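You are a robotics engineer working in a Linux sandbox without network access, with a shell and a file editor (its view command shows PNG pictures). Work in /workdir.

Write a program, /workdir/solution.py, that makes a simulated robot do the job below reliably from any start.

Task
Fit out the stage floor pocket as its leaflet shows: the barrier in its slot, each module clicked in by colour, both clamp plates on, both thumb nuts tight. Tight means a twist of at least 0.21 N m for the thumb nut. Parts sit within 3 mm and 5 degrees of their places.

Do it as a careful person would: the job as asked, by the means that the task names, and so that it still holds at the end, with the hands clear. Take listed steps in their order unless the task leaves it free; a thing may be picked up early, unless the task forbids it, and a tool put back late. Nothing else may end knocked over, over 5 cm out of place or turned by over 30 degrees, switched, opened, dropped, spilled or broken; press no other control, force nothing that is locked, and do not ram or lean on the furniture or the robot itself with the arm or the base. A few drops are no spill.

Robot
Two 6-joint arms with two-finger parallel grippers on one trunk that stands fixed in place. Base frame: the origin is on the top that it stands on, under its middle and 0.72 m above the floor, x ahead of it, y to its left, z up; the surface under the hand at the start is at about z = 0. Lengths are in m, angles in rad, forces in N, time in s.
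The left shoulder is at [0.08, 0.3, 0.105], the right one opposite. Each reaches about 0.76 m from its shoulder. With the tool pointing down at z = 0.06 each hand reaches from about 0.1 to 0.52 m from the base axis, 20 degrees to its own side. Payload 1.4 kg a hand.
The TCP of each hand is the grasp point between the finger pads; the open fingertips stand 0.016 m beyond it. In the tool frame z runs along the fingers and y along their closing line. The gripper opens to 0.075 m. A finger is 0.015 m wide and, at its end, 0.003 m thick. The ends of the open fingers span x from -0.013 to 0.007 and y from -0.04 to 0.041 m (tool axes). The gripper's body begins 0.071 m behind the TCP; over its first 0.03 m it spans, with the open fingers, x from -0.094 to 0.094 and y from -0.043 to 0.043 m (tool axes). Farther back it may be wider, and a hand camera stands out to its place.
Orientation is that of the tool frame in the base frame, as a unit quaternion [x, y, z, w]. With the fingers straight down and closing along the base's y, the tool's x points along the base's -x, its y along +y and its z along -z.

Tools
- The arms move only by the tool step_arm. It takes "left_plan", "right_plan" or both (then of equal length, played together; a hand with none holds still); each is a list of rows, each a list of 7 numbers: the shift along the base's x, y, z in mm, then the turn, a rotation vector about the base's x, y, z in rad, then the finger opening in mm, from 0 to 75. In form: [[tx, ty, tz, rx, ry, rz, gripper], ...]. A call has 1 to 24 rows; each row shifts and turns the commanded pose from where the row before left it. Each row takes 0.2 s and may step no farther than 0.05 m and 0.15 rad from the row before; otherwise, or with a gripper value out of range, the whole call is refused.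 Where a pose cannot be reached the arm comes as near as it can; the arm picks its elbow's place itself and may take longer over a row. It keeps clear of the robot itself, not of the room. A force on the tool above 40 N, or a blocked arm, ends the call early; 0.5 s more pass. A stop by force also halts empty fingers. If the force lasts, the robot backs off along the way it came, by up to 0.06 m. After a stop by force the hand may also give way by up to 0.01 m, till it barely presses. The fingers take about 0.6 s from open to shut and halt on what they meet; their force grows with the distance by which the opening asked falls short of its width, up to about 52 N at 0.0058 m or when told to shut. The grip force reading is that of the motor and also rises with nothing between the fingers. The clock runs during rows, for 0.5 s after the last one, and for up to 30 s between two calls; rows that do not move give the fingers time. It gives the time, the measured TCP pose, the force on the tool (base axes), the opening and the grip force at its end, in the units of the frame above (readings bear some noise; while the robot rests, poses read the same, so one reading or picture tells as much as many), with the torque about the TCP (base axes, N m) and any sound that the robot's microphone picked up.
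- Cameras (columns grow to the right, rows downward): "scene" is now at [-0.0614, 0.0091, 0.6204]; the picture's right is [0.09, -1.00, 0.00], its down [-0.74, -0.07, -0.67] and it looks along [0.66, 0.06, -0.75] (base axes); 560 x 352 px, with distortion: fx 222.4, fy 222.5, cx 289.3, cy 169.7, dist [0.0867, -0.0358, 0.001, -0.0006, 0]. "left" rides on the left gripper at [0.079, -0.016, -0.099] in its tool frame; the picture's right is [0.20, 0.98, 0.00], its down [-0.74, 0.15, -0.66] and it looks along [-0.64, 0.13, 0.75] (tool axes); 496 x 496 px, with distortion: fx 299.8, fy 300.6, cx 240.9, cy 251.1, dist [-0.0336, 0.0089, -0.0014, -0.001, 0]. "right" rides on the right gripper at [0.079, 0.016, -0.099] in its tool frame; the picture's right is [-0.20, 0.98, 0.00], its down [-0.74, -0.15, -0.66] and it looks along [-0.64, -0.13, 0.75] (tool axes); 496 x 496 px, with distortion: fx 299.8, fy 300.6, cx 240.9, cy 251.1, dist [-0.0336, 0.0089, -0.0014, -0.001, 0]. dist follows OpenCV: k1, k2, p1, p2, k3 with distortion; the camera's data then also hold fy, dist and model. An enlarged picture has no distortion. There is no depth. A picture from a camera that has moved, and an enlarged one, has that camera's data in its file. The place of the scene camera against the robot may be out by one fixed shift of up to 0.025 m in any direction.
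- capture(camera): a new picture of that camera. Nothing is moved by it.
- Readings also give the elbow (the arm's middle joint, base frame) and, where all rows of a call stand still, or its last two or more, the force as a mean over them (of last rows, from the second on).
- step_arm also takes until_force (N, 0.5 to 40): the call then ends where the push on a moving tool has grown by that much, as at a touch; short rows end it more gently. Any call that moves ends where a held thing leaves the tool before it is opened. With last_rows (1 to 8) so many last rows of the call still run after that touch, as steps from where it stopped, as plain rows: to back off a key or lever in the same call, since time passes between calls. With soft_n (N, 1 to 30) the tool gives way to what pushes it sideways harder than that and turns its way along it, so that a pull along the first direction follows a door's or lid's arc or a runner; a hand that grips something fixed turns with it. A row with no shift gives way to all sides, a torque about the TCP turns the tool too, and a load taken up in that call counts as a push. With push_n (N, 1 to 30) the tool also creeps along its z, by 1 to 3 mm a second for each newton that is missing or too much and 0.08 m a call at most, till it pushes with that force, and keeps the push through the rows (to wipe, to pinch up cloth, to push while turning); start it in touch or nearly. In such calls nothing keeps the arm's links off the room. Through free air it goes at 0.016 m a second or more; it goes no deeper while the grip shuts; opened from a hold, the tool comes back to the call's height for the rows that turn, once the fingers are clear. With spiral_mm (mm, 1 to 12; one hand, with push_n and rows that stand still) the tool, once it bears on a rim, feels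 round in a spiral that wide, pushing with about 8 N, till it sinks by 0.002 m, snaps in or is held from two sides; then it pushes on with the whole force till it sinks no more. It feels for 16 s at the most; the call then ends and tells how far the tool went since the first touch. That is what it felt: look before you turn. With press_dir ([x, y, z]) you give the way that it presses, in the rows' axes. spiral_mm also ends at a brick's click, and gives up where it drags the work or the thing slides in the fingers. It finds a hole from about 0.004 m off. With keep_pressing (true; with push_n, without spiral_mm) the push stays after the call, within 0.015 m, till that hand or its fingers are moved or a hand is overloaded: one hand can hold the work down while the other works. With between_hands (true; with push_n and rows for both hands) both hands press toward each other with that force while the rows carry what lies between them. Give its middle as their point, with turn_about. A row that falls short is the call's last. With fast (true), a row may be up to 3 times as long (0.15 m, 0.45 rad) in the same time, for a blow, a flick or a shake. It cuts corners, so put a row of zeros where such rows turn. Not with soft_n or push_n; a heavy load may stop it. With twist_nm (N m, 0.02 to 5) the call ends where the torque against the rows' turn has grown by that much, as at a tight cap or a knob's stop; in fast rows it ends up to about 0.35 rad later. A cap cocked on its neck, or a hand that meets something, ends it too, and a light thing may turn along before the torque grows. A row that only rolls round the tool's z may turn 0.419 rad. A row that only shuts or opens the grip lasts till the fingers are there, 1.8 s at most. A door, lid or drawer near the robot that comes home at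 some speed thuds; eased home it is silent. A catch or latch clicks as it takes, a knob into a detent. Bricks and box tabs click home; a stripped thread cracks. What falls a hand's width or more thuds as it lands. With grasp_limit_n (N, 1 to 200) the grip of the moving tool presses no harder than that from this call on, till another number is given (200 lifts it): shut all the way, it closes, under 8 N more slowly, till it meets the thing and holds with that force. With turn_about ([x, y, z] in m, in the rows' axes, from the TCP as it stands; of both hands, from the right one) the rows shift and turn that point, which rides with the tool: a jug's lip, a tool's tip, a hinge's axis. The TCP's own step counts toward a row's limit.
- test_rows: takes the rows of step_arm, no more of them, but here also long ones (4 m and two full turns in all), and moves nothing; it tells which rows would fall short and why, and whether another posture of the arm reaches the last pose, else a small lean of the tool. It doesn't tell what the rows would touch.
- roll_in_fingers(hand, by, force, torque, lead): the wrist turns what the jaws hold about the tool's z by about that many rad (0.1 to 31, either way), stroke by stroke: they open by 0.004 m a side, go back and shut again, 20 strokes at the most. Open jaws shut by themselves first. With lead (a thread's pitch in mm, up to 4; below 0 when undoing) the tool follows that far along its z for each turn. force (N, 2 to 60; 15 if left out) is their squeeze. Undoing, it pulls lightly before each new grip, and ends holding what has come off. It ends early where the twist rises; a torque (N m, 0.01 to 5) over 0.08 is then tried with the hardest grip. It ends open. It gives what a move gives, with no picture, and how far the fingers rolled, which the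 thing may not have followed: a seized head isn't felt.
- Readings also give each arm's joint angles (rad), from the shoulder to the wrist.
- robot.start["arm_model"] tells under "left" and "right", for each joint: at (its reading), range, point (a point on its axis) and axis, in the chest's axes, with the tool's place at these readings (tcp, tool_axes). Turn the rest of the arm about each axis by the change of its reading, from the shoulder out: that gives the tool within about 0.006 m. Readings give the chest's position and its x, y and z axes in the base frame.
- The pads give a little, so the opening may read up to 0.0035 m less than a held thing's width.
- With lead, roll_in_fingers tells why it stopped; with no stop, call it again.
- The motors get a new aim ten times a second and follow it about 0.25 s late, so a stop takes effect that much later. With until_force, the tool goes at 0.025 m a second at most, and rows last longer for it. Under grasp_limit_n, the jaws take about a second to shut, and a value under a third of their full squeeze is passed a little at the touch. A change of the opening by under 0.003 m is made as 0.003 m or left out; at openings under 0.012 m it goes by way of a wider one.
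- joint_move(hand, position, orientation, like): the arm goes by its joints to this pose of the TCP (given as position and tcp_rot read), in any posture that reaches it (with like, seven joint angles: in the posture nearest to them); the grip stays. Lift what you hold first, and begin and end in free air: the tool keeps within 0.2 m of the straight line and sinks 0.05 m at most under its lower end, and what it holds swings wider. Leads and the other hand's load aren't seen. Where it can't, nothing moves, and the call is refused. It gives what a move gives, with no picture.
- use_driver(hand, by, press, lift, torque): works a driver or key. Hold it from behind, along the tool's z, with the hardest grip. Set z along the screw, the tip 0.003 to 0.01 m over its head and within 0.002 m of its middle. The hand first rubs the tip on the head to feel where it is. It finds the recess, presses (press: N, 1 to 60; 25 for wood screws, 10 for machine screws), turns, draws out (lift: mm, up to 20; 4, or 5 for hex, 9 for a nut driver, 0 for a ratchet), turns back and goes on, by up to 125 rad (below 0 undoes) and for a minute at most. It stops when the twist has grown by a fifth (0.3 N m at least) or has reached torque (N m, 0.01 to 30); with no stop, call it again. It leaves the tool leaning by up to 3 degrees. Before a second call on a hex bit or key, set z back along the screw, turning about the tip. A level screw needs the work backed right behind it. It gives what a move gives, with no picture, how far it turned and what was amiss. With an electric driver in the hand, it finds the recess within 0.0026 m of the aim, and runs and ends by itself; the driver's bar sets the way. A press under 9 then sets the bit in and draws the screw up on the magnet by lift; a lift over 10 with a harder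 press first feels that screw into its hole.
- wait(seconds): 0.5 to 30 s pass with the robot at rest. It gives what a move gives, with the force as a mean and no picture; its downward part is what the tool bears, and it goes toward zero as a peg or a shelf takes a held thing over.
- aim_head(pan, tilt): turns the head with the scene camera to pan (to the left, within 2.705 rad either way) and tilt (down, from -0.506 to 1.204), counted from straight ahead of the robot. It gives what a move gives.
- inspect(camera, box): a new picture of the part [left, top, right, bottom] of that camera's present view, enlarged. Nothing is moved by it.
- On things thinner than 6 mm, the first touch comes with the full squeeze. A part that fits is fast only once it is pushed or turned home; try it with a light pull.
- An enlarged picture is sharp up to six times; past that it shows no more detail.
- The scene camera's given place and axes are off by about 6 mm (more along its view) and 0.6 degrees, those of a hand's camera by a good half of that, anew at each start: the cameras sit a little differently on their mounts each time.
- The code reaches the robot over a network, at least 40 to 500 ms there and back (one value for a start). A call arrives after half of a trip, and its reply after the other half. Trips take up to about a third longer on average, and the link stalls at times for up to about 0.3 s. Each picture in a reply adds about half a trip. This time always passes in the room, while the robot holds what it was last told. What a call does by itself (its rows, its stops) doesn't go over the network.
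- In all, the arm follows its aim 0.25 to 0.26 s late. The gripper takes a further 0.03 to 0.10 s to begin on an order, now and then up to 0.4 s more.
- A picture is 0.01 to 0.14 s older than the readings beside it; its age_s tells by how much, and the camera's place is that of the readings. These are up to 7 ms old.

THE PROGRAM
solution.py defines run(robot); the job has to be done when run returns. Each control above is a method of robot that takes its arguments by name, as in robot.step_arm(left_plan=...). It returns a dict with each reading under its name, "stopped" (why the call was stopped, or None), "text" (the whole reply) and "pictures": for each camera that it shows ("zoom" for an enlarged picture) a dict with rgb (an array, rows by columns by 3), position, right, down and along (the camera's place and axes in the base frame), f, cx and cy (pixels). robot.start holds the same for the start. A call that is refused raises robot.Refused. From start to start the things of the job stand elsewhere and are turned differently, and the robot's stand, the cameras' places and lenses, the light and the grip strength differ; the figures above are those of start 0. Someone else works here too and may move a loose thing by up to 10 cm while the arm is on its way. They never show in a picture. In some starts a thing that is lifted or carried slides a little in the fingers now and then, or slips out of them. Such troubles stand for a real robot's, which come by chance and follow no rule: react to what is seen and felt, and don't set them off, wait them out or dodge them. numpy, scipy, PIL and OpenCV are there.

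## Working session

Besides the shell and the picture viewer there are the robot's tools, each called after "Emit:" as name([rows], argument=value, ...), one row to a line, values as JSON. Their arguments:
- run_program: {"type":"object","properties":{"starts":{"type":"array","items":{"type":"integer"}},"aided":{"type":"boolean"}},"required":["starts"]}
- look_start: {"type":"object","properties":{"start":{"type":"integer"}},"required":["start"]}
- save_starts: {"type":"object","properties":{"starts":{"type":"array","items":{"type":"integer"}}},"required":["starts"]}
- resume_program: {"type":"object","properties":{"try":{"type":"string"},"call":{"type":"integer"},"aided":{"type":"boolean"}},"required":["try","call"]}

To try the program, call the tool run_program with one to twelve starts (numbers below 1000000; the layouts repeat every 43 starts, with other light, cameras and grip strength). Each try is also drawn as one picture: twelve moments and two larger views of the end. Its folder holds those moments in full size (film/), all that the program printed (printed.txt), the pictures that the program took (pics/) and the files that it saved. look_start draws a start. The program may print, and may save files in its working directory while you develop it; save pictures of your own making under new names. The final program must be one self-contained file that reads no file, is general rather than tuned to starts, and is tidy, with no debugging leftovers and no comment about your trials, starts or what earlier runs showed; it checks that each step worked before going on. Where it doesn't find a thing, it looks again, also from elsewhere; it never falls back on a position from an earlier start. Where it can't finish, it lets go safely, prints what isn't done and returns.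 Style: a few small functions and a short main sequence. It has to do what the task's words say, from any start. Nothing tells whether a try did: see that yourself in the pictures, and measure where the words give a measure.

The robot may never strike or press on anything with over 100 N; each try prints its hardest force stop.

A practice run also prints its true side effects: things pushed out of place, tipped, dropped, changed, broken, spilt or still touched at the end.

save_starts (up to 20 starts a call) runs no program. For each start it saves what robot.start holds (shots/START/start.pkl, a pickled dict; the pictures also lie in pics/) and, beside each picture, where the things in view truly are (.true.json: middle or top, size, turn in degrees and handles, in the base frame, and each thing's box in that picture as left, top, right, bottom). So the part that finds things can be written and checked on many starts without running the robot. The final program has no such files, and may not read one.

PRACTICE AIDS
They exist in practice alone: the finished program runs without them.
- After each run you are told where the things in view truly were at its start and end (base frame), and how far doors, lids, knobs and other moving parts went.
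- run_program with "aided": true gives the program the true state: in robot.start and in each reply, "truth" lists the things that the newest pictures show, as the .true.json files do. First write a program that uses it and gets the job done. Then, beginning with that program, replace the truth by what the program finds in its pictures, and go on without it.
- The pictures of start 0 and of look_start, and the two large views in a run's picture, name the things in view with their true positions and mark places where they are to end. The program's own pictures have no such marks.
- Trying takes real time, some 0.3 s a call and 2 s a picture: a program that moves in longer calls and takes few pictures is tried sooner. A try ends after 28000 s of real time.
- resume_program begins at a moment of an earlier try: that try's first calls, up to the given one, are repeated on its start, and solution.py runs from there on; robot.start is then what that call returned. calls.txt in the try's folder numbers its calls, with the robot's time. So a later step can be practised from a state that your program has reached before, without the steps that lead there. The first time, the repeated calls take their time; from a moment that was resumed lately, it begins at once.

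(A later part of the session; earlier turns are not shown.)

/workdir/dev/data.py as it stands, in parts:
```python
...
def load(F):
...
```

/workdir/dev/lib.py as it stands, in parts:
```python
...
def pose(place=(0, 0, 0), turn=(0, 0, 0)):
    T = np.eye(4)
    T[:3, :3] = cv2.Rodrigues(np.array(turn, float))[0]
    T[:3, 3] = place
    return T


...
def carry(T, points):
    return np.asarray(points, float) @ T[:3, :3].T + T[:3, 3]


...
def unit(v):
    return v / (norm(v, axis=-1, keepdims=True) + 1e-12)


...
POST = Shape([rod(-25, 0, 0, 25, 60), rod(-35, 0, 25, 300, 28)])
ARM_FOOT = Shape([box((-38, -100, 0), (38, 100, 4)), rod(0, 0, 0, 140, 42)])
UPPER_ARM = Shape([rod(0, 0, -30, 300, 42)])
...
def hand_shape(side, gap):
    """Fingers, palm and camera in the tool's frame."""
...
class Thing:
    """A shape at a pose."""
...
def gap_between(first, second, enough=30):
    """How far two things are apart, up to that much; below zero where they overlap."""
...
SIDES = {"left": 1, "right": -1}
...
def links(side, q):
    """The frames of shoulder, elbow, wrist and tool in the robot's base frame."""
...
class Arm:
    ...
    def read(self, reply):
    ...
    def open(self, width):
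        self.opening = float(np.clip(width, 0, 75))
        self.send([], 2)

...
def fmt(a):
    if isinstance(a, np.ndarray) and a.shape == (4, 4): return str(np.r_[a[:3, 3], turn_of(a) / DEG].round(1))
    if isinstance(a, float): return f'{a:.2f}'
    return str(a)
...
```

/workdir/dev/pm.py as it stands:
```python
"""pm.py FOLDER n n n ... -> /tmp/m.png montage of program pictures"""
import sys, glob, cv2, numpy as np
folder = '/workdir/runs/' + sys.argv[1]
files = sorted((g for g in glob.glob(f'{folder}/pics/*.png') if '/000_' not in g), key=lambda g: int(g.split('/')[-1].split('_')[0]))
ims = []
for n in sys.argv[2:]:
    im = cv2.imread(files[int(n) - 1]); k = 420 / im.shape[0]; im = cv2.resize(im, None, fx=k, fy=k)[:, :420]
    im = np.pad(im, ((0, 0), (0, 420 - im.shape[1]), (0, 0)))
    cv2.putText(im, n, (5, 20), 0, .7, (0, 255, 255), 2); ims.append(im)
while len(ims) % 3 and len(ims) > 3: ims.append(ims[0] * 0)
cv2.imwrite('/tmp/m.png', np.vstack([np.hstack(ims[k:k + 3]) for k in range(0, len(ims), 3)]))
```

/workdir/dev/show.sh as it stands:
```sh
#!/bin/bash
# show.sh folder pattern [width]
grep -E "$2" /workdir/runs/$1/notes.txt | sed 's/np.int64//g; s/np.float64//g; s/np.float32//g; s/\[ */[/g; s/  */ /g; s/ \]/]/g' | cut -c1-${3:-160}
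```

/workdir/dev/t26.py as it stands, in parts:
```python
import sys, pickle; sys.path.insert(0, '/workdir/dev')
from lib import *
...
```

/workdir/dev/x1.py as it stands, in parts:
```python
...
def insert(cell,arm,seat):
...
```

```bash
cd /workdir && p(){ sed -n "$2" runs/$1/notes.txt | grep -v route | sed 's/\[ */[/g; s/  */ /g; s/ \]/]/g' | cut -c1-${3:-190}; }; p 020_start2 '90,126p;164,172p'; echo; p 020_start4 '305,346p'; echo;  p 020_start2 '355,368p;888,893p'; echo; p 020_start5 '903,935p'
```

```text
102 p40 175s pocket right 0.9298372 415 [-0.89 -0.06 -1.62 -0.04 -0.05 0.16]
102 p40 175s look 0.96094245 []
102 p40 175s spot red barrier 0.96094245 0.91390353 162 [1.83 0.06 -0.75 0.43 0.49 0.03] [10.4 -5.3 45.7 2.3 126.4 127.3]
103 p40 177s at grip [2.15 1.34 0.62 0.08 -0.16 -0.04] True
105 p40 180s closed 40.80 42.00 54.20 [-2.18 -1.18 -0.54 -0.32 0.66 -0.18]
107 p41 182s grasp red barrier 0.80462456 0.9632353 134 40.80 [-0.3 0.47 0.65 -0.11 0.12 -0.06] [-6.37 0.35 3.19 -0.2 0.83 0.1]
112 p42 191s grasp red barrier 0.9029851 0.9 134 40.80 [0.07 0.13 0.27 -0.03 0.12 -0.04] [0.01 0.13 1.54 0.84 -0.17 -0.41]
112 p42 191s plan red barrier 2 0:3 [0. 0. 24. 0. 0. 180.]
116 p43 199s pocket left 0.90226024 663 [0.41 -0.88 1.23 -0.07 0.27 0.05]
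116 p43 199s look 0.5073506 []
116 p43 199s spot red barrier 0.5073506 0.9065934 182 [-32.36 -8.22 -4.09 0.79 0.32 0.4] [-37.3 -59.7 103. 2.1 -0. -159.7]
116 p43 199s plan red barrier 2 0:3 [0. 0. 24. 0. 0. 180.]
119 p44 201s pocket left 0.9164644 745 [1.14 -0.69 0.75 0.02 0.04 -0.34]
119 p44 201s look 0.30266112 []
119 p44 201s TROUBLE the red barrier is not where it was seen
126 p44 213s reply right stopped in row 9 (right hand): the force on the tool changed by as much as was asked; the commanded pose now lies on the row's line, as far along as the tool got ["s
140 p45 236s follow 0.7715858 [-0.8 0.7 0. 0. 0. -0.]
151 p55 238s head view 9 0.80321705 808 [-5.79 -2.47 5.43 0.3 -0.36 0.06]
151 p55 238s found red barrier None None
151 p55 238s found blue module 0.9662777 [-190. -204.1 17. 86.4 -29.5 -29.5]
151 p55 238s found green module 0.8515184 [165.1 -234.1 17. 2. -126.4 -126.4]
151 p55 238s found orange module 0.846135 [176.5 -135.3 0. 0. 0. 1.6]
151 p55 238s found orange module 0.83072484 [-239.3 -13.8 17. 5.5 124.7 124.7]
151 p55 238s found red module 0.8009776 [169.6 -320. 17. 36. 105.6 105.6]
151 p55 238s found yellow module 0.9418918 [-300.1 -173.8 17. 4.6 125.1 125.1]
151 p55 238s found purple nut 1.1114165 [231.6 -120.3 0. 0. -0. 27.4]
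151 p55 238s found purple nut 1.1036987 [-290. -41.5 0. -0. 0. 44.1]
151 p55 238s found white module 0.9697639 [281.1 40.7 0. 0. -0. -7.5]
151 p55 238s found white module 0.89384234 [-215.8 -107.4 17. 56.7 86. 86.]
151 p55 238s found dark plate 1.0356476 [263.1 167.5 16. -0. -0. 14.]
151 p55 238s found dark plate 1.0334985 [-315.5 86.4 16. -0. -0. 2.4]
152 p56 238s follow 0.77692753 [-0.8 0.7 0. 0. 0. -0.]
190 p79 289s found purple nut 1.0940669 [-290. -41.5 0. 0. -0. 44.]
190 p79 289s found white module 0.95912987 [281. 40.6 0. -0. -0. 82.4]
190 p79 289s found white module 0.8984325 [-215.7 -107.4 17. 56.7 86. 86.]
190 p79 289s found dark plate 1.0379272 [263.1 167.5 16. -0. -0. 14.]
190 p79 289s found dark plate 1.0312827 [-315.5 86.4 16. -0. -0. 2.4]
190 p79 289s CHECKPOINT lost190
190 p79 289s fallen seated 0.5032894 169 [3.8 -0.3 43.3 -3.6 0.7 0.8]
190 p79 289s askew red barrier [1.17] [-30.5 0.5 48.2 87. 20. 18.1]
190 p79 289s fallen red barrier [-30.8 1.7 46.6 87. 20. 18.1] [-22.1 -17.4 47.04] true [-23. -16. 46. 23. 90.]

414 p117 675s pocket left 0.7806162 401 [-1.3 0.5 0.01 -0.04 -0.12 0.27]
414 p117 675s sight [39. 45.6 38.6 -0.1 -0.1 0.4] true [42. 46. 60. -1. 1.]
414 p117 675s putt 1 0 [-3.02 -0.4 -4.88] [0. -0. 0.] [0.11 0.75 0.]
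416 p117 680s pressed 12 [-1.09 1.01 15.1] [-3.96 -1.45 3.04 0.24 0.13 0.25]
417 p117 682s pressed 19 [-3.75 -3.45 17.] [-3.87 -1.15 0.7 0.06 0.35 0.24]
421 p117 688s DONE white module [42. 46. 47. -1. 1.]
421 p117 688s CHECKPOINT 4
421 p117 688s plan orange module 36 1:52 1:9 [220. 0. 0. 0. 0. 180.]
431 p118 706s pocket right 0.89474297 142 [-0.89 1.96 3.98 0.19 0.16 -0.31]
431 p118 706s look 0.77035576 [0.78]
431 p118 706s spot orange module 0.77035576 0.8860097 137 [0.4 -0.57 2.25 -0.59 -1.3 0.52] [145.4 -153.1 19.2 35.7 104.3 104.1]
433 p119 709s look 0.86190605 [0.86]
433 p119 709s spot orange module 0.86190605 0.8 160 [0.43 -1.27 0.02 -0.36 -0.39 -0.44] [145.6 -154. 17. 37. 104.4 104.]
434 p119 712s at grip [0.33 0.25 -0.07 -0.08 -0.06 -0.01] False
435 p119 713s closed 33.20 34.00 51.00 [-0.07 0.22 -0.25 -0.26 0.07 -0.15]
437 p120 716s grasp orange module 0.5042896 0.8548387 101 33.20 [-0.1 0.46 -0.34 -0.15 0.22 -0.03] [1.37 0.49 0.19 -0.31 -0.14 -0.58]
441 p121 722s grasp orange module 0.7258065 0.81575316 124 33.20 [-0.1 0.03 -0.01 -0. -0.02 -0.01] [-1.03 -0.63 0.77 1.46 -1.87 0.79]
442 p121 725s laid [-5.09 4.52 -0.05 1.29 1.3 0.63]
445 p121 729s plan orange module 6 1:14 [98. 46. 24. 0. 0. 180.]
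451 p122 736s pocket right 0.77545863 869 [-1.68 -0.2 1.47 -0.05 0.15 -0.03]
451 p122 736s look 0.7932873 [0.8]
451 p122 736s spot orange module 0.7932873 0.811999 167 [-0.15 1.73 1.37 -0.1 0.12 0.92] [214.9 6.5 1.4 -0.2 -0.2 -178.5]
453 p123 740s pocket right 0.76258284 813 [0.42 2.45 1.16 -0.12 0.12 -0.03]
453 p123 740s look 0.7958095 [0.8]
453 p123 740s spot orange module 0.7958095 0.8394208 164 [-0.62 1.74 0.55 0.02 -0.02 -0.18] [214.4 6.5 0.5 0. 0. -178.7]
454 p123 743s at grip [-0.62 -1.23 0.24 -0.19 0.07 -0.15] False
455 p123 744s closed 33.20 34.00 51.10 [-0.68 -0.65 -0.44 -0.1 0.15 -0.19]
457 p124 746s grasp orange module 0.64615387 0.7290424 130 32.90 [-1.04 0.6 1.08 0.07 -0.31 0.17] [-1.4 0.54 0.55 -0.17 0.89 0.13]
461 p124 750s DROP orange module [215.3 4. 37.9 0.3 -0.9 -178.9]
461 p124 750s reply right dev drop ['heard: thud', 'held thing left (dev)']
461 p124 750s TROUBLE the orange module has slipped out of the fingers
468 p125 763s follow 0.88442963 [-1.2 0.6 -0. 0. -0. 0.1]
479 p135 765s head view 9 0.92318696 1122 [1.03 2.5 9.84 -0.05 -0.03 0.17]
479 p135 765s found blue module 0.83419 [-132.8 -160.1 17. 56.5 -86.2 -86.2]
479 p135 765s found green module 0.9729607 [82.9 -238.7 17. 70.7 67.1 67.1]
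479 p135 765s found orange module 0.9266213 [182. 41.6 0. -0. -0. 53.2]

502 p141 684s pocket left 0.6554196 313 [-0.13 -0.21 1.38 0.02 -0.03 -0.01]
502 p141 684s sight [42.2 46.4 50. 0.2 -1.2 89.7] true [44. 46. 72. -1. 2.]
502 p141 684s putt 1 0 [0.21 0.39 6.5] [0. -0. 0.] [0.5 -0.01 0.]
505 p142 686s pocket left 0.65438706 310 [0.88 -0.33 -1.23 0.01 0.06 -0.11]
505 p142 686s grasp white module 0.68145204 0.7109147 106 32.90 [-0.01 -0.03 0.01 0. -0. -0.] [1.1 -0.12 -0.59 -0.17 3.32 -0.4]
505 p142 686s sight [42.4 46.5 54.4 0.3 -1.4 89.8] true [45. 46. 76. -1. 2.]
507 p143 689s pocket left 0.68269444 311 [-0.05 0.64 0.81 -0.17 -0.25 -0.21]
507 p143 689s sight [41.6 45.1 49.9 0.1 -1.1 89.7] true [44. 45. 72. -1. 2.]
507 p143 689s putt 2 0 [-0.39 -0.91 6.4] [-0.5 0.04 0.] [0.39 -0.2 0.]
510 p144 692s pocket left 0.66451615 310 [-0.33 -0.31 -1.03 0.11 0.25 0.24]
510 p144 692s grasp white module 0.6730021 0.7042266 105 32.90 [-0.05 -0.02 0.01 0. -0.02 -0.] [0.72 -0.09 -0.33 -0.12 3. -0.24]
510 p144 692s sight [41.8 45.4 55.9 0.2 -1.4 89.8] true [44. 45. 78. -1. 2.]
512 p145 694s pocket left 0.64365464 312 [-0.37 0.79 0.47 -0.1 -0.09 -0.06]
512 p145 694s sight [42.5 46.8 50. 0.2 -1.1 90.1] true [45. 46. 72. -0. 2.]
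1115 p328 1462s pocket left 0.6384013 423 [0.15 0.85 -1.38 0.1 -0.04 -0.07]
1115 p328 1462s grasp red module 0.828125 0.9302326 128 32.90 [0.05 -0.01 0. 0.01 0.01 -0.] [0.26 -0.22 -0.38 0.25 -0.05 -0.88]
1115 p328 1462s sight [-97.5 -46.3 54.1 0.3 -0.3 -89.2] true [-98. -46. 77. -0. 0.]
1117 p329 1464s pocket left 0.65535325 398 [-0.01 -0.87 1.63 -0.14 -0.03 0.17]
1117 p329 1464s sight [-97.6 -47.1 48.4 -0. 0.2 -89.9] true [-98. -46. 71. -1. 0.]
1117 p329 1464s putt 6 0 [0.43 -1.08 4.86] [1.55 -0.42 0.] [1.15 2. 0.]

1592 p306 2259s follow 0.75566334 [6.3 19.2 -0.1 -0. 0. -6.3]
1600 p313 2276s head view 6 0.6861325 1585 [6.91 -5.49 6.6 0.1 0.38 0.52]
1600 p313 2276s found purple nut 1.1675832 [-339.7 -81.7 0. 0. 0. 52.4]
1600 p313 2276s found purple nut None None
1600 p313 2276s found dark plate 0.6690928 [641.9 132.8 0. -0. 0. 89.8]
1600 p313 2276s found dark plate 0.6165856 [-644.7 151.6 0. -0. -0. 90.3]
1601 p314 2276s follow 0.62663454 [-4.2 -10.1 -0. 0. -0. 5.6]
1612 p324 2283s head view 9 0.43227398 1586 [9.64 -17.2 11.35 -0.02 -0.47 2.38]
1612 p324 2283s found purple nut 1.1348994 [-335.6 -36.9 0. -0. -0. 46.6]
1612 p324 2283s found purple nut None None
1612 p324 2283s found dark plate 0.68011844 [643. 101.9 16. 0. 0. 84.]
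1612 p324 2283s found dark plate 0.6206641 [322.7 9.3 0. -0. -0. 167.6]
1612 p324 2283s CHECKPOINT lost1612
1612 p324 2283s fallen seated 0.49175152 112 [-9.1 -47.1 68.7 0.3 -6.1 1.5]
1612 p324 2283s askew purple nut [0.9] [-0.4 47.6 42. 36. 2.4 -4.4]
1612 p324 2283s fallen purple nut [-0.8 43.3 47. 36. 2.4 -4.4] [-0.62 38. 54.25] true [-9. 14. 74. -2. 44.]
1658 p324 2283s plan purple nut 271 0:28 [0. -46. 67. 0. 0. -30.]
1662 p325 2316s pocket left 0.26808962 471 [-1.58 -1.83 0.88 1.11 0.27 1.08]
1662 p325 2316s askew purple nut [0.42, 0.32] [3.3 69.5 37.9 69.6 -41.4 -98.6]
1662 p325 2316s look 0.34419283 [0.42]
1662 p325 2316s TROUBLE the purple nut is not where it was seen
1669 p326 2333s follow 0.5977034 [1.6 2.1 -0. 0. 0. -0.5]
1680 p336 2335s head view 9 0.43627283 1586 [10.48 -16.38 11.73 -0.08 -0.4 2.41]
1680 p336 2335s found purple nut 1.1341647 [-335.5 -37. 0. -0. -0. 46.7]
1680 p336 2335s found purple nut None None
1680 p336 2335s found dark plate 0.6725187 [643.2 102. 16. 0. 0. 83.9]
1680 p336 2335s found dark plate 0.6412391 [-607. 74.4 16. -0. 0. 84.3]
1680 p336 2335s CHECKPOINT lost1680
1680 p336 2335s fallen seated 0.4164975 100 [-9.7 -45.8 63.2 -1.4 -3.1 1.6]
1680 p336 2335s askew purple nut [0.88] [-0.3 47.7 41.7 35.8 2.2 -4.1]
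1680 p336 2335s fallen purple nut [-0.7 43.2 47. 35.8 2.2 -4.1] [-0.62 37.91 54.25] true [-9. 14. 74. -2. 44.]
```

```bash
cd /workdir && cat > dev/calls.sh <<'EOF'
#!/bin/bash
# calls.sh folder first last [exclude-regex] [width]
awk -v a=$2 -v b=$3 '$1+0>=a && $1+0<=b' /workdir/runs/$1/notes.txt | grep -Ev " route |${4:-zzzz}" | sed 's/\[ */[/g; s/  */ /g; s/ \]/]/g' | sed -E 's/([0-9]\.[0-9]{2})[0-9]+/\1/g' | cut -c1-${5:-150}
EOF
chmod +x dev/calls.sh
dev/calls.sh 020_start2 164 172; echo; dev/calls.sh 020_start4 293 365 "found [^w]|follow|pocket [lr]"; echo; dev/calls.sh 020_start2 355 368 "pocket [lr]"; dev/calls.sh 020_start2 888 893 "pocket [lr]"; echo; dev/calls.sh 020_start5 903 930 "pocket [lr]|found pu"; python3 dev/pm.py 020_start2 43 44 68 108 258 80; cp /tmp/m.png /tmp/m1.png;  python3 dev/pm.py 020_start4 79 80 92 93
```

```text
170 p67 272s pocket left 0.94 358 [-0.41 0.18 -1.12 -0.08 0.19 0.03]
170 p67 272s look 0.47 []
170 p67 272s spot red barrier 0.47 0.95 87 [1.61 0.8 3.17 1.34 2.94 -0.36] [-29.2 2.6 49.7 89. 21.8 15.9]
172 p68 274s pocket left 0.92 318 [0.03 0.69 -0.63 -0.28 -0.1 -0.01]
172 p68 274s look 0.19 []
172 p68 274s TROUBLE the red barrier is not where it was seen

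294 p74 481s plan white module 115 1:84 1:88 0:19 [208.5 19.9 17. 87.8 23.5 23.5]
301 p75 498s look 0.80 [0.81]
301 p75 498s spot white module 0.80 0.82 134 [-1.26 -1.27 -0.34 -1.01 -0.94 -0.05] [261.3 4.4 16.7 74.4 -61.4 -59.1]
303 p76 501s look 0.80 [0.81]
303 p76 501s spot white module 0.80 0.83 134 [1.4 -1.05 -1.43 0.76 -0.95 1.08] [264. 4.6 15.6 76.2 -59.9 -59.5]
304 p76 504s at grip [1.83 1.75 -0.06 0.2 0.05 -0.14] False
305 p76 505s closed 33.20 34.00 50.70 [1.47 1.66 -0.33 0.21 0.07 0.02]
307 p77 507s grasp white module 0.76 0.81 101 33.20 [0.43 0.26 0.96 -0.04 -0.14 -0.06] [0.53 0.69 0.9 -0.73 -0.1 -0.67]
310 p78 513s grasp white module 0.56 0.63 102 33.20 [-0.06 0.01 0.02 -0. 0.03 -0.] [0.32 0.63 -0. -0.66 0.81 -0.73]
311 p78 516s laid [-0.01 -2.59 -1.92 -0.72 -0.12 0.65]
314 p78 521s plan white module 22 1:89 0:19 [200. -60. 0. 0. 0. -60.]
318 p79 526s look 0.54 [0.41]
318 p79 526s spot white module 0.54 0.82 143 [-0.45 3.57 0.78 0.85 0.23 -0.25] [208. 20.4 17.8 88.6 23.9 23.9]
320 p80 530s look -0.15 [0.01, -0.01, -0.06, -0.09]
320 p80 530s TROUBLE the white module is not where it was seen
338 p91 546s head view 9 0.91 1048 [0.94 2.42 9.64 -0.03 -0.05 0.17]
338 p91 546s found white module 0.88 [207.5 20.5 17. 87.7 24. 24.]
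338 p91 546s plan white module 21 1:88 0:19 [200. -60. 0. 0. 0. -60.]
342 p92 566s look 0.58 [0.58]
342 p92 566s spot white module 0.58 0.84 143 [1.02 -0.28 0.88 0.7 0.14 -0.08] [208.5 20.2 17.9 88.4 23.9 24.]
344 p93 569s look 0.09 [0.17, 0.08]
344 p93 569s TROUBLE the white module is not where it was seen
362 p104 585s head view 9 0.91 1048 [0.98 2.36 9.6 -0.02 -0.04 0.18]
362 p104 585s found white module 0.88 [207.5 20.5 17. 87.7 24. 24.]
363 p104 585s plan white module 38 0:52 0:9 [-260. -40. 0. 0. 0. 120.]

357 p107 470s plan white module 34 1:89 0:19 [200. -40. 0. -0. -0. -90.]
368 p108 489s look -0.11 [-0.03, -0.07]
368 p108 489s TROUBLE the white module is not where it was seen
889 p257 1175s plan red module 18 1:88 0:19 [220. -20. 0. 0. 0. -60.]
893 p258 1183s look 0.33 [0.39]
893 p258 1183s TROUBLE the red module is not where it was seen

909 p171 1357s follow 0.83 [-0.8 1.1 -0. -0. -0. 0.1]
917 p178 1359s head view 6 0.78 1577 [8.3 -2.55 5.18 0.42 0.54 0.35]
917 p178 1359s found dark plate 1.05 [320.4 84.8 16. 0. 0. 172.7]
917 p178 1359s found dark plate 0.65 [626.2 126.5 16. 0. 0. 89.6]
917 p178 1359s plan dark plate 8 1:14 [0. 46. 60. 0. 0. 0.]
921 p179 1373s look 0.67 []
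921 p179 1373s spot dark plate 0.67 0.96 191 [4.7 0.68 -1.05 0.19 -0.99 -0.07] [325. 85.4 14.9 -1.5 -0.4 172.6]
923 p180 1375s look 0.62 []
923 p180 1375s spot dark plate 0.62 0.98 195 [0.24 -0.19 -0.46 0.23 -0.09 -0.09] [320.6 84.6 15.5 -0.1 -0.4 172.5]
924 p180 1378s at grip [0.1 -0.93 0.1 -0.05 0.07 -0.03] True
926 p180 1381s closed 47.40 48.00 60.20 [-0.01 -1.01 -5.15 0.04 0.16 -0.16]
928 p181 1384s grasp dark plate 0.67 0.93 196 47.40 [0.28 0.21 1.04 -0.14 0.58 -0.33] [4.11 0.24 -1.06 -0.52 0.34 -0.22]
```

View /tmp/m1.png

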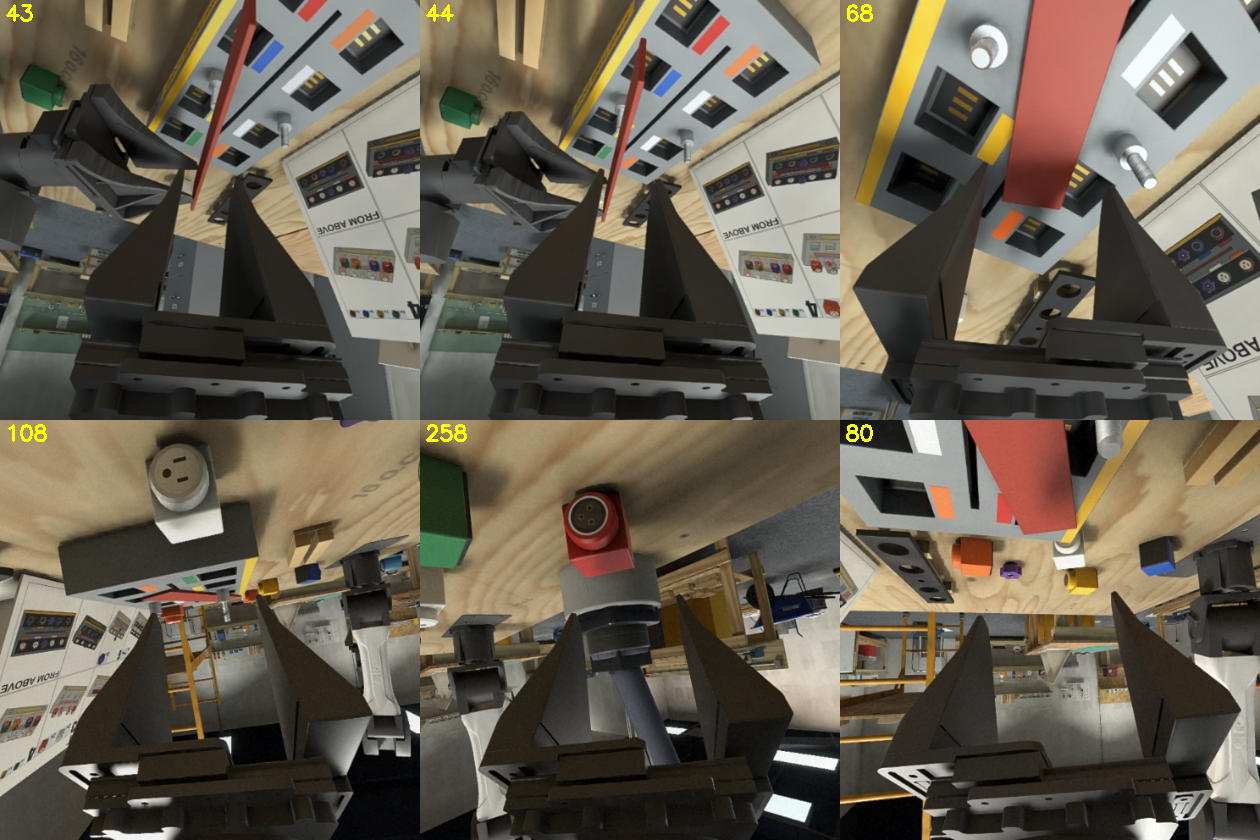

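View /tmp/m.png

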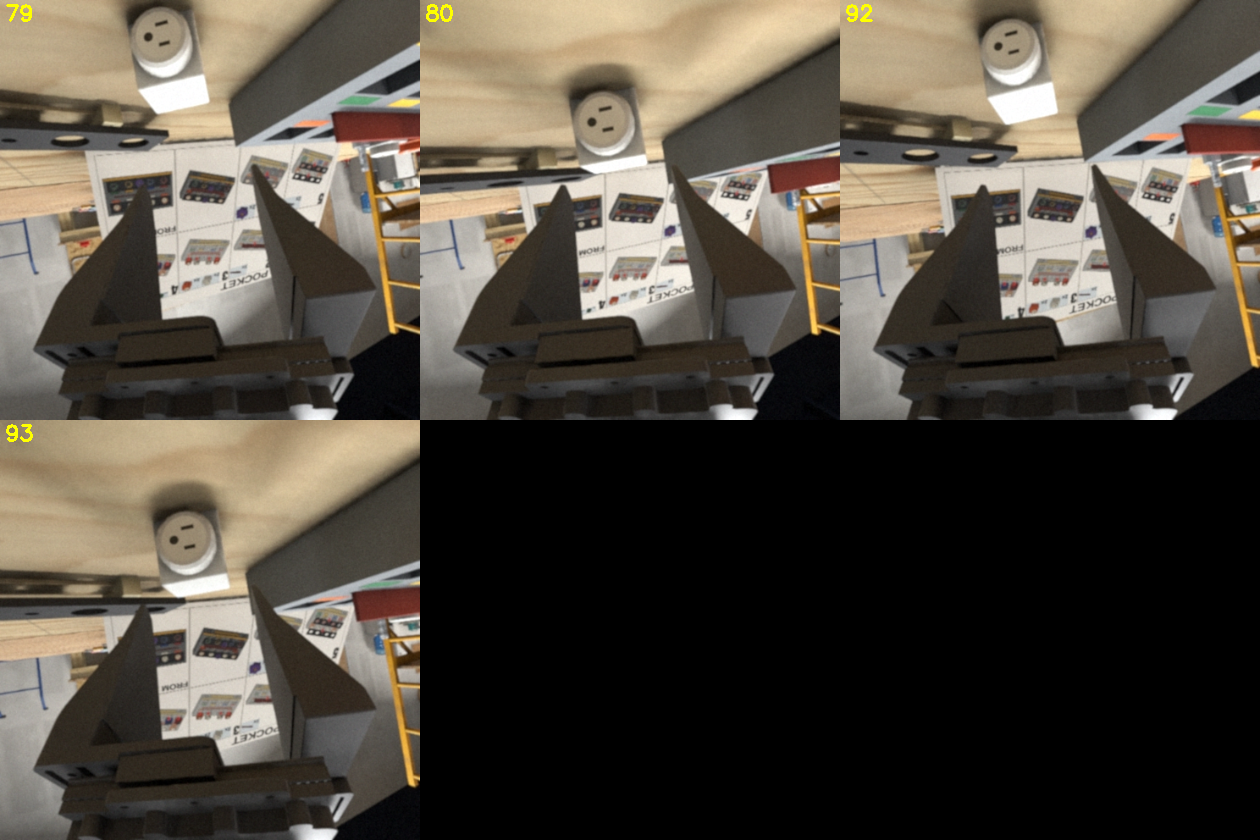

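```bash
cd /workdir && cat > dev/slips.py <<'EOF'
import sys,glob,re
n=0
for f in sorted(glob.glob('/workdir/runs/0[12]*/notes.txt')):
    if int(f.split('/')[-2][:3])<int(sys.argv[1]): continue
    L=open(f).read().split('\n'); last=None; picks=0; out=[]
    for i,l in enumerate(L):
        if ' closed ' in l: last=i; picks+=1
        if 'slipped out' in l and not any('DROP' in x for x in L[i-3:i]):
            t=lambda x:int(x.split()[2][:-1]); phase=[x.split()[3] for x in L[last+1:i]]
            out.append(f"{' '.join(l.split()[5:7])} +{t(l)-t(L[last])}s {','.join(p for p in phase if p not in('pocket',))}")
    print(f.split('/')[-2],picks,out)
EOF
python3 dev/slips.py 15 | cut -c1-330; dev/show.sh 020_start2 "DROP|TROUBLE|fallen|askew|DONE" 150 | tail -22; dev/show.sh 020_start0 "slid|grasp" 400 | awk '{ if ($8+0 < $9-0.25) print }' | cut -c1-170 | head
```

```text
015_start0 22 []
017_start0 2 []
017_start3 3 []
018_start3 0 []
019_start1 23 ['orange module +11s grasp,route,reply', 'dark plate +20s grasp,route,reply,grasp,sight,reply']
019_start12 27 []
019_start3 23 []
019_start9 8 []
020_start0 25 ['green module +6s grasp,route,reply']
020_start2 45 ['yellow module +2s reply']
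020_start4 28 []
020_start5 36 []
1341 p378 1753s TROUBLE the blue module does not go in
1374 p382 1796s DROP blue module [-167.6 -157.2 47.3 0.5 0.4 -119.1]
1374 p382 1796s TROUBLE the blue module has slipped out of the fingers
1520 p420 1958s TROUBLE the blue module does not go in
1619 p451 2090s TROUBLE the blue module does not go in
1686 p471 2180s TROUBLE the blue module does not go in
1765 p479 2265s TROUBLE the yellow module has slipped out of the fingers
1833 p501 2356s DONE yellow module [42. -46. 47. -1. 0.]
1901 p515 2465s DONE green module [98. -46. 47. 0. 1.]
1925 p517 2493s TROUBLE the fingers missed the dark plate
1991 p521 2553s DROP dark plate [255.2 190.3 53.4 14.2 0.7 12.7]
1991 p521 2553s TROUBLE the dark plate has slipped out of the fingers
2009 p532 2567s TROUBLE no grip gets the dark plate to its seat
2009 p532 2567s TROUBLE no grip gets the dark plate to its seat
2009 p532 2567s TROUBLE no grip gets the dark plate to its seat
2038 p541 2616s DONE dark plate [-1. -46. 64. 0. 0.]
2054 p544 2632s DROP purple nut [236. -115.7 44.6 0.3 -1.7 27.4]
2054 p544 2632s TROUBLE the purple nut has slipped out of the fingers
2266 p567 2998s DONE purple nut [0. 46. 76. 29. 0.]
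2280 p571 3016s DROP purple nut [-2.3 -47.3 113.3 -0. 0. 29.9]
2280 p571 3016s TROUBLE the purple nut has slipped out of the fingers
2455 p591 3336s DONE purple nut [-0. -46. 76. 10. 0.]
59 p22 104s grasp red barrier 0.6178344 0.83569986 82 3.10 [-0.22 -0.16 0. 0.01 -0. 0.04] [-8.1 -0.03 0. 0.01 -0.02 -0.05]
65 p23 108s grasp red barrier 0.86543864 0.86578864 73 3.10 [0. -0.03 -0. 0.02 0. 0.01] [-0.09 -0.34 0.03 0.4 0.01 0.13]
103 p39 174s grasp red barrier 0.81522197 0.9588076 143 40.60 [-1.05 0.48 1.99 -0.1 0.38 -0.13] [-8.79 0.48 5.69 0.02 1.23 -0.21]
108 p40 183s grasp red barrier 0.9236111 0.9300699 144 40.60 [0.06 0.06 0.23 -0.01 0.1 -0.02] [-0.61 0.04 1.22 0.29 -0.08 -0.07]
120 p43 202s grasp red barrier 0.51216656 0.7156906 83 3.10 [0.13 0.07 0. -0.02 0. 0.11] [-6.34 -0.2 0. -0.51 -0.01 0.21]
132 p44 215s grasp red barrier 0.7711479 0.8036201 76 3.10 [-0.02 0.02 0. -0. -0. 0.] [0.95 -3.32 -0.05 2.3 0.04 0.49]
135 p46 218s grasp red barrier 0.61877745 0.7742965 76 3.10 [0.01 -0.02 0. -0.01 -0. -0.02] [0.55 -2.48 -0. 1.29 0.02 0.61]
159 p55 245s grasp orange module 0.492336 0.952 124 33.10 [-0.11 -0.28 0.55 -0.05 0.04 -0.01] [0.17 -0.36 4.42 -0.04 0.36 0.34]
166 p56 254s grasp orange module 0.7674988 0.8470567 133 33.10 [0.08 -0.05 0.05 0.01 0. -0.] [0.27 -0.41 -0.29 0.42 -0.18 -0.06]
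168 p57 256s grasp orange module 0.85521305 0.90035546 133 33.10 [0.11 -0.03 0.02 0. 0. -0.] [0.2 0.43 -0.17 -0.62 -0.14 -0.15]
```

```bash
cd /workdir && cat > dev/putts.py <<'EOF'
import sys,re,glob
for f in sorted(glob.glob(f'/workdir/runs/{sys.argv[1]}*/notes.txt')):
    out=[];cur=[]
    for l in open(f):
        w=l.split()
        if len(w)>3 and w[3]=='putt':
            m=[float(x) for x in re.findall(r'-?\d+\.?\d*',l.split('[')[1].split(']')[0])]; cur.append(f"{w[4]}{'abc'[int(w[5])]}({m[0]:.1f},{m[1]:.1f},{m[2]:.0f})")
        if len(w)>3 and w[3] in('DONE','TROUBLE') and cur:
            out.append((w[5][:3] if w[3]=='DONE' else 'X')+':'+(' '.join(cur) if len(cur)<8 and len(sys.argv)>2 else str(len(cur)))); cur=[]
    print(f.split('/')[-2],' | '.join(out))
EOF
python3 dev/putts.py 020 v | cut -c1-1500; dev/calls.sh 020_start4 345 416 "pocket [lr]|found|grasp|look" 110 | tail -22
```

```text
020_start0 bar:0a(-1.3,-1.2,-14) | mod:0a(0.6,0.2,-7) | mod:0a(0.1,-2.4,1) 0b(-7.2,7.1,1) 1a(-4.2,2.5,1) 1b(0.3,-0.6,-6) | mod:0a(-1.0,-0.2,-6) | mod:0a(-3.5,-0.5,-1) 0b(2.2,0.4,-9) | mod:0a(-0.4,-0.9,-6) | mod:0a(-0.8,-0.6,-8) | mod:0a(-0.8,-0.5,-5)
020_start2 mod:0a(0.1,-0.3,-7) | mod:0a(-0.9,-0.1,-11) | X:0a(-1.0,0.0,7) 1a(0.2,0.4,6) 2a(-0.4,-0.9,6) 3a(0.5,0.8,6) 4a(-0.9,-1.9,6) 5a(0.2,-0.0,6) 6a(0.9,-3.3,6) | X:0a(1.1,-1.1,6) 1a(-2.0,1.0,6) 2a(-2.1,0.9,6) 3a(0.2,0.2,6) 4a(0.6,-1.0,6) 5a(1.4,1.1,6) 6a(1.0,0.7,6) | X:0a(-1.5,1.0,6) 1a(-2.9,-1.8,6) 2a(-1.9,-0.9,6) 3a(-0.5,0.9,6) 4a(-1.3,-2.2,6) 5a(0.4,0.0,6) 6a(0.3,-0.6,6) | X:0a(-2.6,1.3,7) 1a(1.0,2.3,7) 2a(-0.3,-0.8,7) 3a(0.4,-1.1,7) 4a(-1.7,-4.9,7) 5a(0.5,-1.6,7) 6a(1.7,0.2,7) | X:10 | mod:0a(-0.7,-0.4,-6) | X:0a(-0.3,-0.3,4) 1a(-1.4,-1.9,4) 2a(-1.1,-1.7,4) 3a(-0.7,-0.4,4) 4a(-1.9,-2.9,4) 5a(0.3,1.4,4) 6a(-0.7,-0.9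,4) | X:0a(0.7,-0.5,4) 1a(-1.3,-2.0,4) 2a(-0.8,-0.9,4) 3a(-0.7,-1.5,4) 4a(-1.2,-4.3,4) 5a(0.1,-0.3,4) 6a(0.4,-1.1,5) | X:0a(1.4,-0.8,5) 1a(-2.1,1.2,5) 2a(-1.5,-2.1,5) 3a(0.6,-1.8,5) 4a(0.7,-3.0,5) 5a(0.4,1.0,5) 6a(-0.0,-1.9,5) | X:0a(0.3,-1.1,4) 1a(0.1,-1.1,4) 2a(-2.8,-1.6,4) 3a(-2.2,-0.4,4) 4a(-2.0,-1.0,4) 5a(-1.4,-0.0,4) 6a(-1.2,0.2,4) | X:0a(0.0,-0.7,4) 1a(-1.0,-0.8,4) 2a(-3.2,-3.2,4) 3a(-1.5,-0.6,4) 4a(-2.2,-2.3,4) 5a(-0.3,-1.2,4) 6a(0.5,0.1,4) | X:18 | X:0a(1.2,-1.6,5) 1a(-0.7,2.6,5) 2a(-3.8,0.9,4) 3a(-1.6,0.7,4) 4a(-1.6,-1.9,4) 5a(-1.5,-0.5,4) 6a(-0.2,1.6,4) | mod:0a(-2.6,-0.7,1) 0b(-0.4,-0.4,-8) | mod:0a(0.4,-0.3,-7) | pla:0a(-0.8,-1.0,-11) | nut:0a(-0.9,-2.9,-1) 0b(-0.2,0.6,-12) | nut:0a(-0.6,-2.2,0) 0b(-0.7,-1.4,-1) 0c(-0.2,0.6,-12)
020_start4 bar:0a(-0.5,-0.3,-1) 0b(0.8,-0.0,-19) | mod:0a(0.1,-2.7,1) 0b(0.3,-2.5,1) 0c(0.3,-2.4,1) 1a(0.1,-1.2,1) 1b(0.2,0.2,-7) | mod:0a(-1.1,-0.3,-6) | mod:0a(-0.2,-1.5,2) 0b(-3.3,10.3,2) 1a(-3.0,-0.4,-5) | mod:0a(-0.2,-0.3,-6) | mod:0a(-0.2,-1.5,-7) | mod:0a(0.4,-0.2,-7) | mod:0a(-0.3,-0.3,-10) | mod:0a(0.7,-2.8,1) 0b(3.4,12.3,2) 1a(2.7,-0.3,1) 1b(-3.7,-4.9,1) 1c(15.3,15.1,2) 2a(0.2,-0.5,-6) | pla:0a(-0.1,-2.6,-2) 0b(-0.7,-0.9,-15) | pla:0a(-0.7,-1.2,-6) | nut:0a(-0.1,0.4,-10) | nut:0a(-0.7,-1.0,-9)
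020_start5 bar:0a(-0.7,-3.2,1) 0b(2.4,-0.4,-19) | mod:0a(-1.7,-2.5,0) 0b(2.8,1.7,-0) 0c(-0.2,1.0,-11) | mod:0a(-1.3,-2.8,2) 0b(3.0,8.6,1) 1a(-1.1,0.4,-5) | mod:0a(-0.1,-0.3,-7) | mod:0a(0.2,0.1,-6) | mod:0a(-0.8,-0.4,-6) | X:0a(0.1,-0.1,-10) | mod:0a(0.9,-1.0,-6) | mod:0a(0.1,0.1,-9) | mod:0a(0.6,0.4,-6) | X:0a(-2.1,-1.0,6) 1a(1.4,-2.6,6) 2a(0.1,-0.9,6) 3a(-0.1,1.0,6) 4a(1.8,-1.9,6) 5a(0.7,0.6,7) 6a(-0.4,0.9,5)
362 p104 585s head view 9 0.91 1048 [0.98 2.36 9.6 -0.02 -0.04 0.18]
363 p104 585s plan white module 38 0:52 0:9 [-260. -40. 0. 0. 0. 120.]
369 p105 608s spot white module 0.78 0.81 129 [-0.23 0.56 1.57 0.44 -0.47 -0.23] [207.2 21.1 18.6 88. 23.3 24.
371 p106 611s spot white module 0.77 0.85 127 [3.14 -2.3 0.57 -0.11 -0.43 -0.41] [210.7 18.3 17.6 87.5 23.1 23
372 p106 613s at grip [-2.05 0.3 -1.88 -0.17 0.06 0.21] False
373 p106 615s closed 34.00 34.00 50.40 [-0.98 0.65 0.83 0.5 -0.27 0.17]
382 p108 631s laid [3.54 1.59 0.86 0.35 -1.56 1.18]
385 p108 636s plan white module 6 0:14 [42. 46. 24. 0. 0. 0.]
391 p109 643s spot white module 0.81 0.82 143 [3.19 0.93 0.66 0.45 1.02 -4.77] [-252.5 -37.2 0.7 1.3 0.1 116.6
393 p110 646s spot white module 0.75 0.73 140 [0. 0.88 -0.87 0.94 0.17 0.92] [-255.6 -37.3 -0.9 0.8 -0.8 117.5
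394 p110 650s at grip [-0.23 -0.05 -1.05 -0.29 0.11 -0.4] False
395 p110 651s closed 33.20 34.00 51.00 [-0.46 0.45 -1.05 -0.17 0.22 -0.39]
402 p112 660s sight [48.3 39.7 66.7 -0.1 0.8 -0.] true [50. 40. 89. 0. 1.]
404 p113 662s sight [40.6 45.2 53. -0.3 0.6 1.1] true [44. 45. 74. 0. 0.]
406 p114 664s sight [41.8 44.5 45.3 0.5 -0.6 0.] true [45. 44. 67. -1. 2.]
406 p114 664s putt 0 0 [-0.21 -1.5 1.82] [0. 0. 0.] [0. 0. 0.]
409 p115 668s sight [38.7 56.3 45.4 2.4 0.2 -0.3] true [42. 55. 67. -2. 3.]
409 p115 668s putt 0 1 [-3.28 10.26 1.85] [0. 0. 0.] [0.11 0.75 0.]
412 p116 671s sight [40.2 58.8 55.5 3.1 -0.1 -0.3] true [43. 58. 77. -2. 3.]
414 p117 675s sight [39. 45.6 38.6 -0.1 -0.1 0.4] true [42. 46. 60. -1. 1.]
414 p117 675s putt 1 0 [-3.02 -0.4 -4.88] [0. -0. 0.] [0.11 0.75 0.]
416 p117 680s pressed 12 [-1.09 1.01 15.1] [-3.96 -1.45 3.04 0.24 0.13 0.25]
```

```bash
cd /workdir && cat > /tmp/s.py <<'EOF'
import sys,re,glob,numpy as np,pickle
sys.path.insert(0,'/workdir/dev')
from lib import *
R=[]
for f in sorted(glob.glob('/workdir/runs/019*/notes.txt')+glob.glob('/workdir/runs/02*/notes.txt')):
    S=pickle.load(open(f.replace('notes.txt','cp_0.pkl'),'rb'))
    for l in open(f):
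        w=l.split()
        if len(w)<4: continue
        if w[3]=='route': side=SIDES[w[4]]
        if w[3]=='grasp': kind=w[5]
        if w[3]=='sight': at=np.array([float(x) for x in l.split('[')[1].split(']')[0].split()])
        if w[3]=='putt' and w[4]=='0' and (w[5]=='0' or w[5][0]=='['):
            m=np.array([float(x) for x in l.split('[')[1].split(']')[0].split()])
            if m[2]>3.5: continue
            out=unit((at[:3]-carry(S['base'],(60,300*side,0)))*(1,1,0)); R.append((kind,m@out,m@np.cross(Z,out)*side,m[2]<-4))
for k in('module','plate','nut','barrier'):
    A=np.array([r[1:] for r in R if r[0]==k],float); print(k,len(A),'in',A[:,2].mean().round(2),'mean',A[:,:2].mean(0),'sd',A[:,:2].std(0)); print('  failed radial',np.sort(A[A[:,2]==0,0]).round(1),'tang',np.sort(A[A[:,2]==0,1]).round(1))
EOF
python3 /tmp/s.py
```

```text
module 54 in 0.74 mean [-0.83 -0.15] sd [1.08 0.71]
  failed radial [-3.5 -3.  -3.  -2.7 -2.6 -2.6 -2.4 -2.4 -2.4 -2.2 -2.2 -2.1 -1.4  1.9] tang [-3.  -1.6 -1.4 -1.  -0.9 -0.8 -0.7 -0.7 -0.6 -0.5 -0.1  0.3  0.3  1.5]
plate 7 in 0.57 mean [-1.76 -0.01] sd [0.43 0.72]
  failed radial [-2.4 -2.3 -1.9] tang [-1.2 -0.   1.5]
nut 8 in 0.62 mean [-1.28  0.11] sd [1.02 0.62]
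  failed radial [-3.  -2.1 -0.2] tang [-0.8 -0.6  1.2]
barrier 7 in 0.14 mean [-1.85  0.43] sd [1.08 1.21]
  failed radial [-3.6 -2.8 -2.1 -1.9 -0.6 -0.3] tang [-1.8 -0.2  0.2  0.2  1.9  2.1]
```

```bash
cd /workdir && sed -n '377,394p' runs/020_start0/calls.txt | cut -c1-260; python3 - <<'EOF'
import sys; sys.path.insert(0,'/workdir/dev')
from lib import *
L=pickle.load(open('/workdir/runs/020_start0/log.pkl','rb'))
for e in L:
    if e[0]=='call' and "robot's body" in e[7]:
        side=SIDES[e[1]]; print(e[1],'start',e[2],'aim',e[3],'got',e[4])
        for q in e[2],e[3],e[4]:
            T=links(side,q)[-1]; hand=Thing(hand_shape(side,70),T); sh,el,wr,_=links(side,q)
            print('   ',fmt(T),'foot',[round(gap_between(hand,Thing(ARM_FOOT,pose((60,300*s,0))),90)) for s in(1,-1)],'upper',round(gap_between(hand,Thing(UPPER_ARM,sh),150)),'post',round(gap_between(hand,Thing(POST,np.eye(4)),150)))
EOF
```

```text
377 545.3 s test_rows
378 550.7 s step_arm
379 552.5 s step_arm
380 552.5 s test_rows
381 552.6 s test_rows
382 552.6 s test_rows
383 552.7 s test_rows
384 552.8 s test_rows
385 552.9 s test_rows
386 552.9 s test_rows
387 553.0 s test_rows
388 558.6 s step_arm
389 562.9 s step_arm
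390 563.0 s capture
391 566.2 s step_arm
392 566.2 s capture
393 567.9 s step_arm
394 568.6 s step_arm
left start [ 1.22  0.22  2.29  1.42  1.84 -0.41] aim [ 1.2   0.33  2.34  1.28  1.81 -0.43] got [ 1.22  0.22  2.28  1.42  1.84 -0.41]
    [ 145.9  245.2   67.5 -107.1  -89.7  -40.2] foot [15, 90] upper 9 post 41
    [ 140.3  250.7   32.6 -105.1  -89.3  -37.6] foot [8, 90] upper 14 post 47
    [ 146.   244.6   66.9 -107.1  -89.5  -40.2] foot [16, 90] upper 9 post 40
left start [ 1.22  0.22  2.28  1.42  1.84 -0.41] aim [ 1.2   0.33  2.34  1.27  1.81 -0.41] got [ 1.22  0.22  2.28  1.42  1.84 -0.41]
    [ 146.   244.6   66.9 -107.1  -89.5  -40.2] foot [16, 90] upper 9 post 40
    [ 139.9  250.7   31.7 -104.7  -89.9  -38. ] foot [7, 90] upper 12 post 48
    [ 146.   244.5   66.9 -107.1  -89.6  -40.2] foot [16, 90] upper 9 post 40
left start [ 1.22  0.22  2.28  1.42  1.86 -0.42] aim [ 1.42 -0.19  2.36  1.46  2.11  0.02] got [ 1.31 -0.04  2.29  1.45  1.96 -0.22]
    [ 149.6  242.9   66.9 -107.9  -89.5  -40.8] foot [20, 90] upper 11 post 40
    [ 153.1  248.   104.7 -117.1 -120.8  -62.3] foot [17, 90] upper -5 post 57
    [ 151.   239.4   92.8 -114.6 -106.6  -49.6] foot [22, 90] upper -3 post 56
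right start [1.23 1.03 0.69 1.06 0.88 1.85] aim [1.24 1.   0.87 0.9  0.92 1.88] got [1.23 1.03 0.75 1.01 0.89 1.87]
    [ 122.7  284.2  103.9  -34.2 -134.9  -26.8] foot [7, 90] upper 144 post 150
    [ 120.5  284.7   70.4  -36.2 -136.2  -27. ] foot [4, 90] upper 134 post 150
    [ 123.8  284.2   87.1  -35.5 -135.   -26. ] foot [7, 90] upper 139 post 150
right start [1.23 1.03 0.75 1.01 0.89 1.87] aim [1.24 1.   0.96 0.79 0.92 1.89] got [1.23 1.03 0.75 1.01 0.89 1.87]
    [ 123.1  284.5   87.4  -35.6 -134.9  -25.9] foot [6, 90] upper 140 post 150
    [ 119.3  285.    47.2  -36.3 -136.2  -27.7] foot [3, 90] upper 150 post 150
    [ 123.5  284.3   86.8  -35.6 -134.9  -26. ] foot [7, 90] upper 139 post 150
right start [1.23 1.03 0.75 1.01 0.89 1.87] aim [1.24 1.   0.96 0.79 0.92 1.89] got [1.23 1.03 0.79 0.98 0.9  1.87]
    [ 123.5  284.3   86.8  -35.6 -134.9  -26. ] foot [7, 90] upper 139 post 150
    [ 120.1  284.9   46.8  -36.4 -136.1  -27.8] foot [3, 90] upper 150 post 150
    [ 124.4  283.8   76.9  -35.9 -135.4  -25.8] foot [7, 90] upper 136 post 150
```

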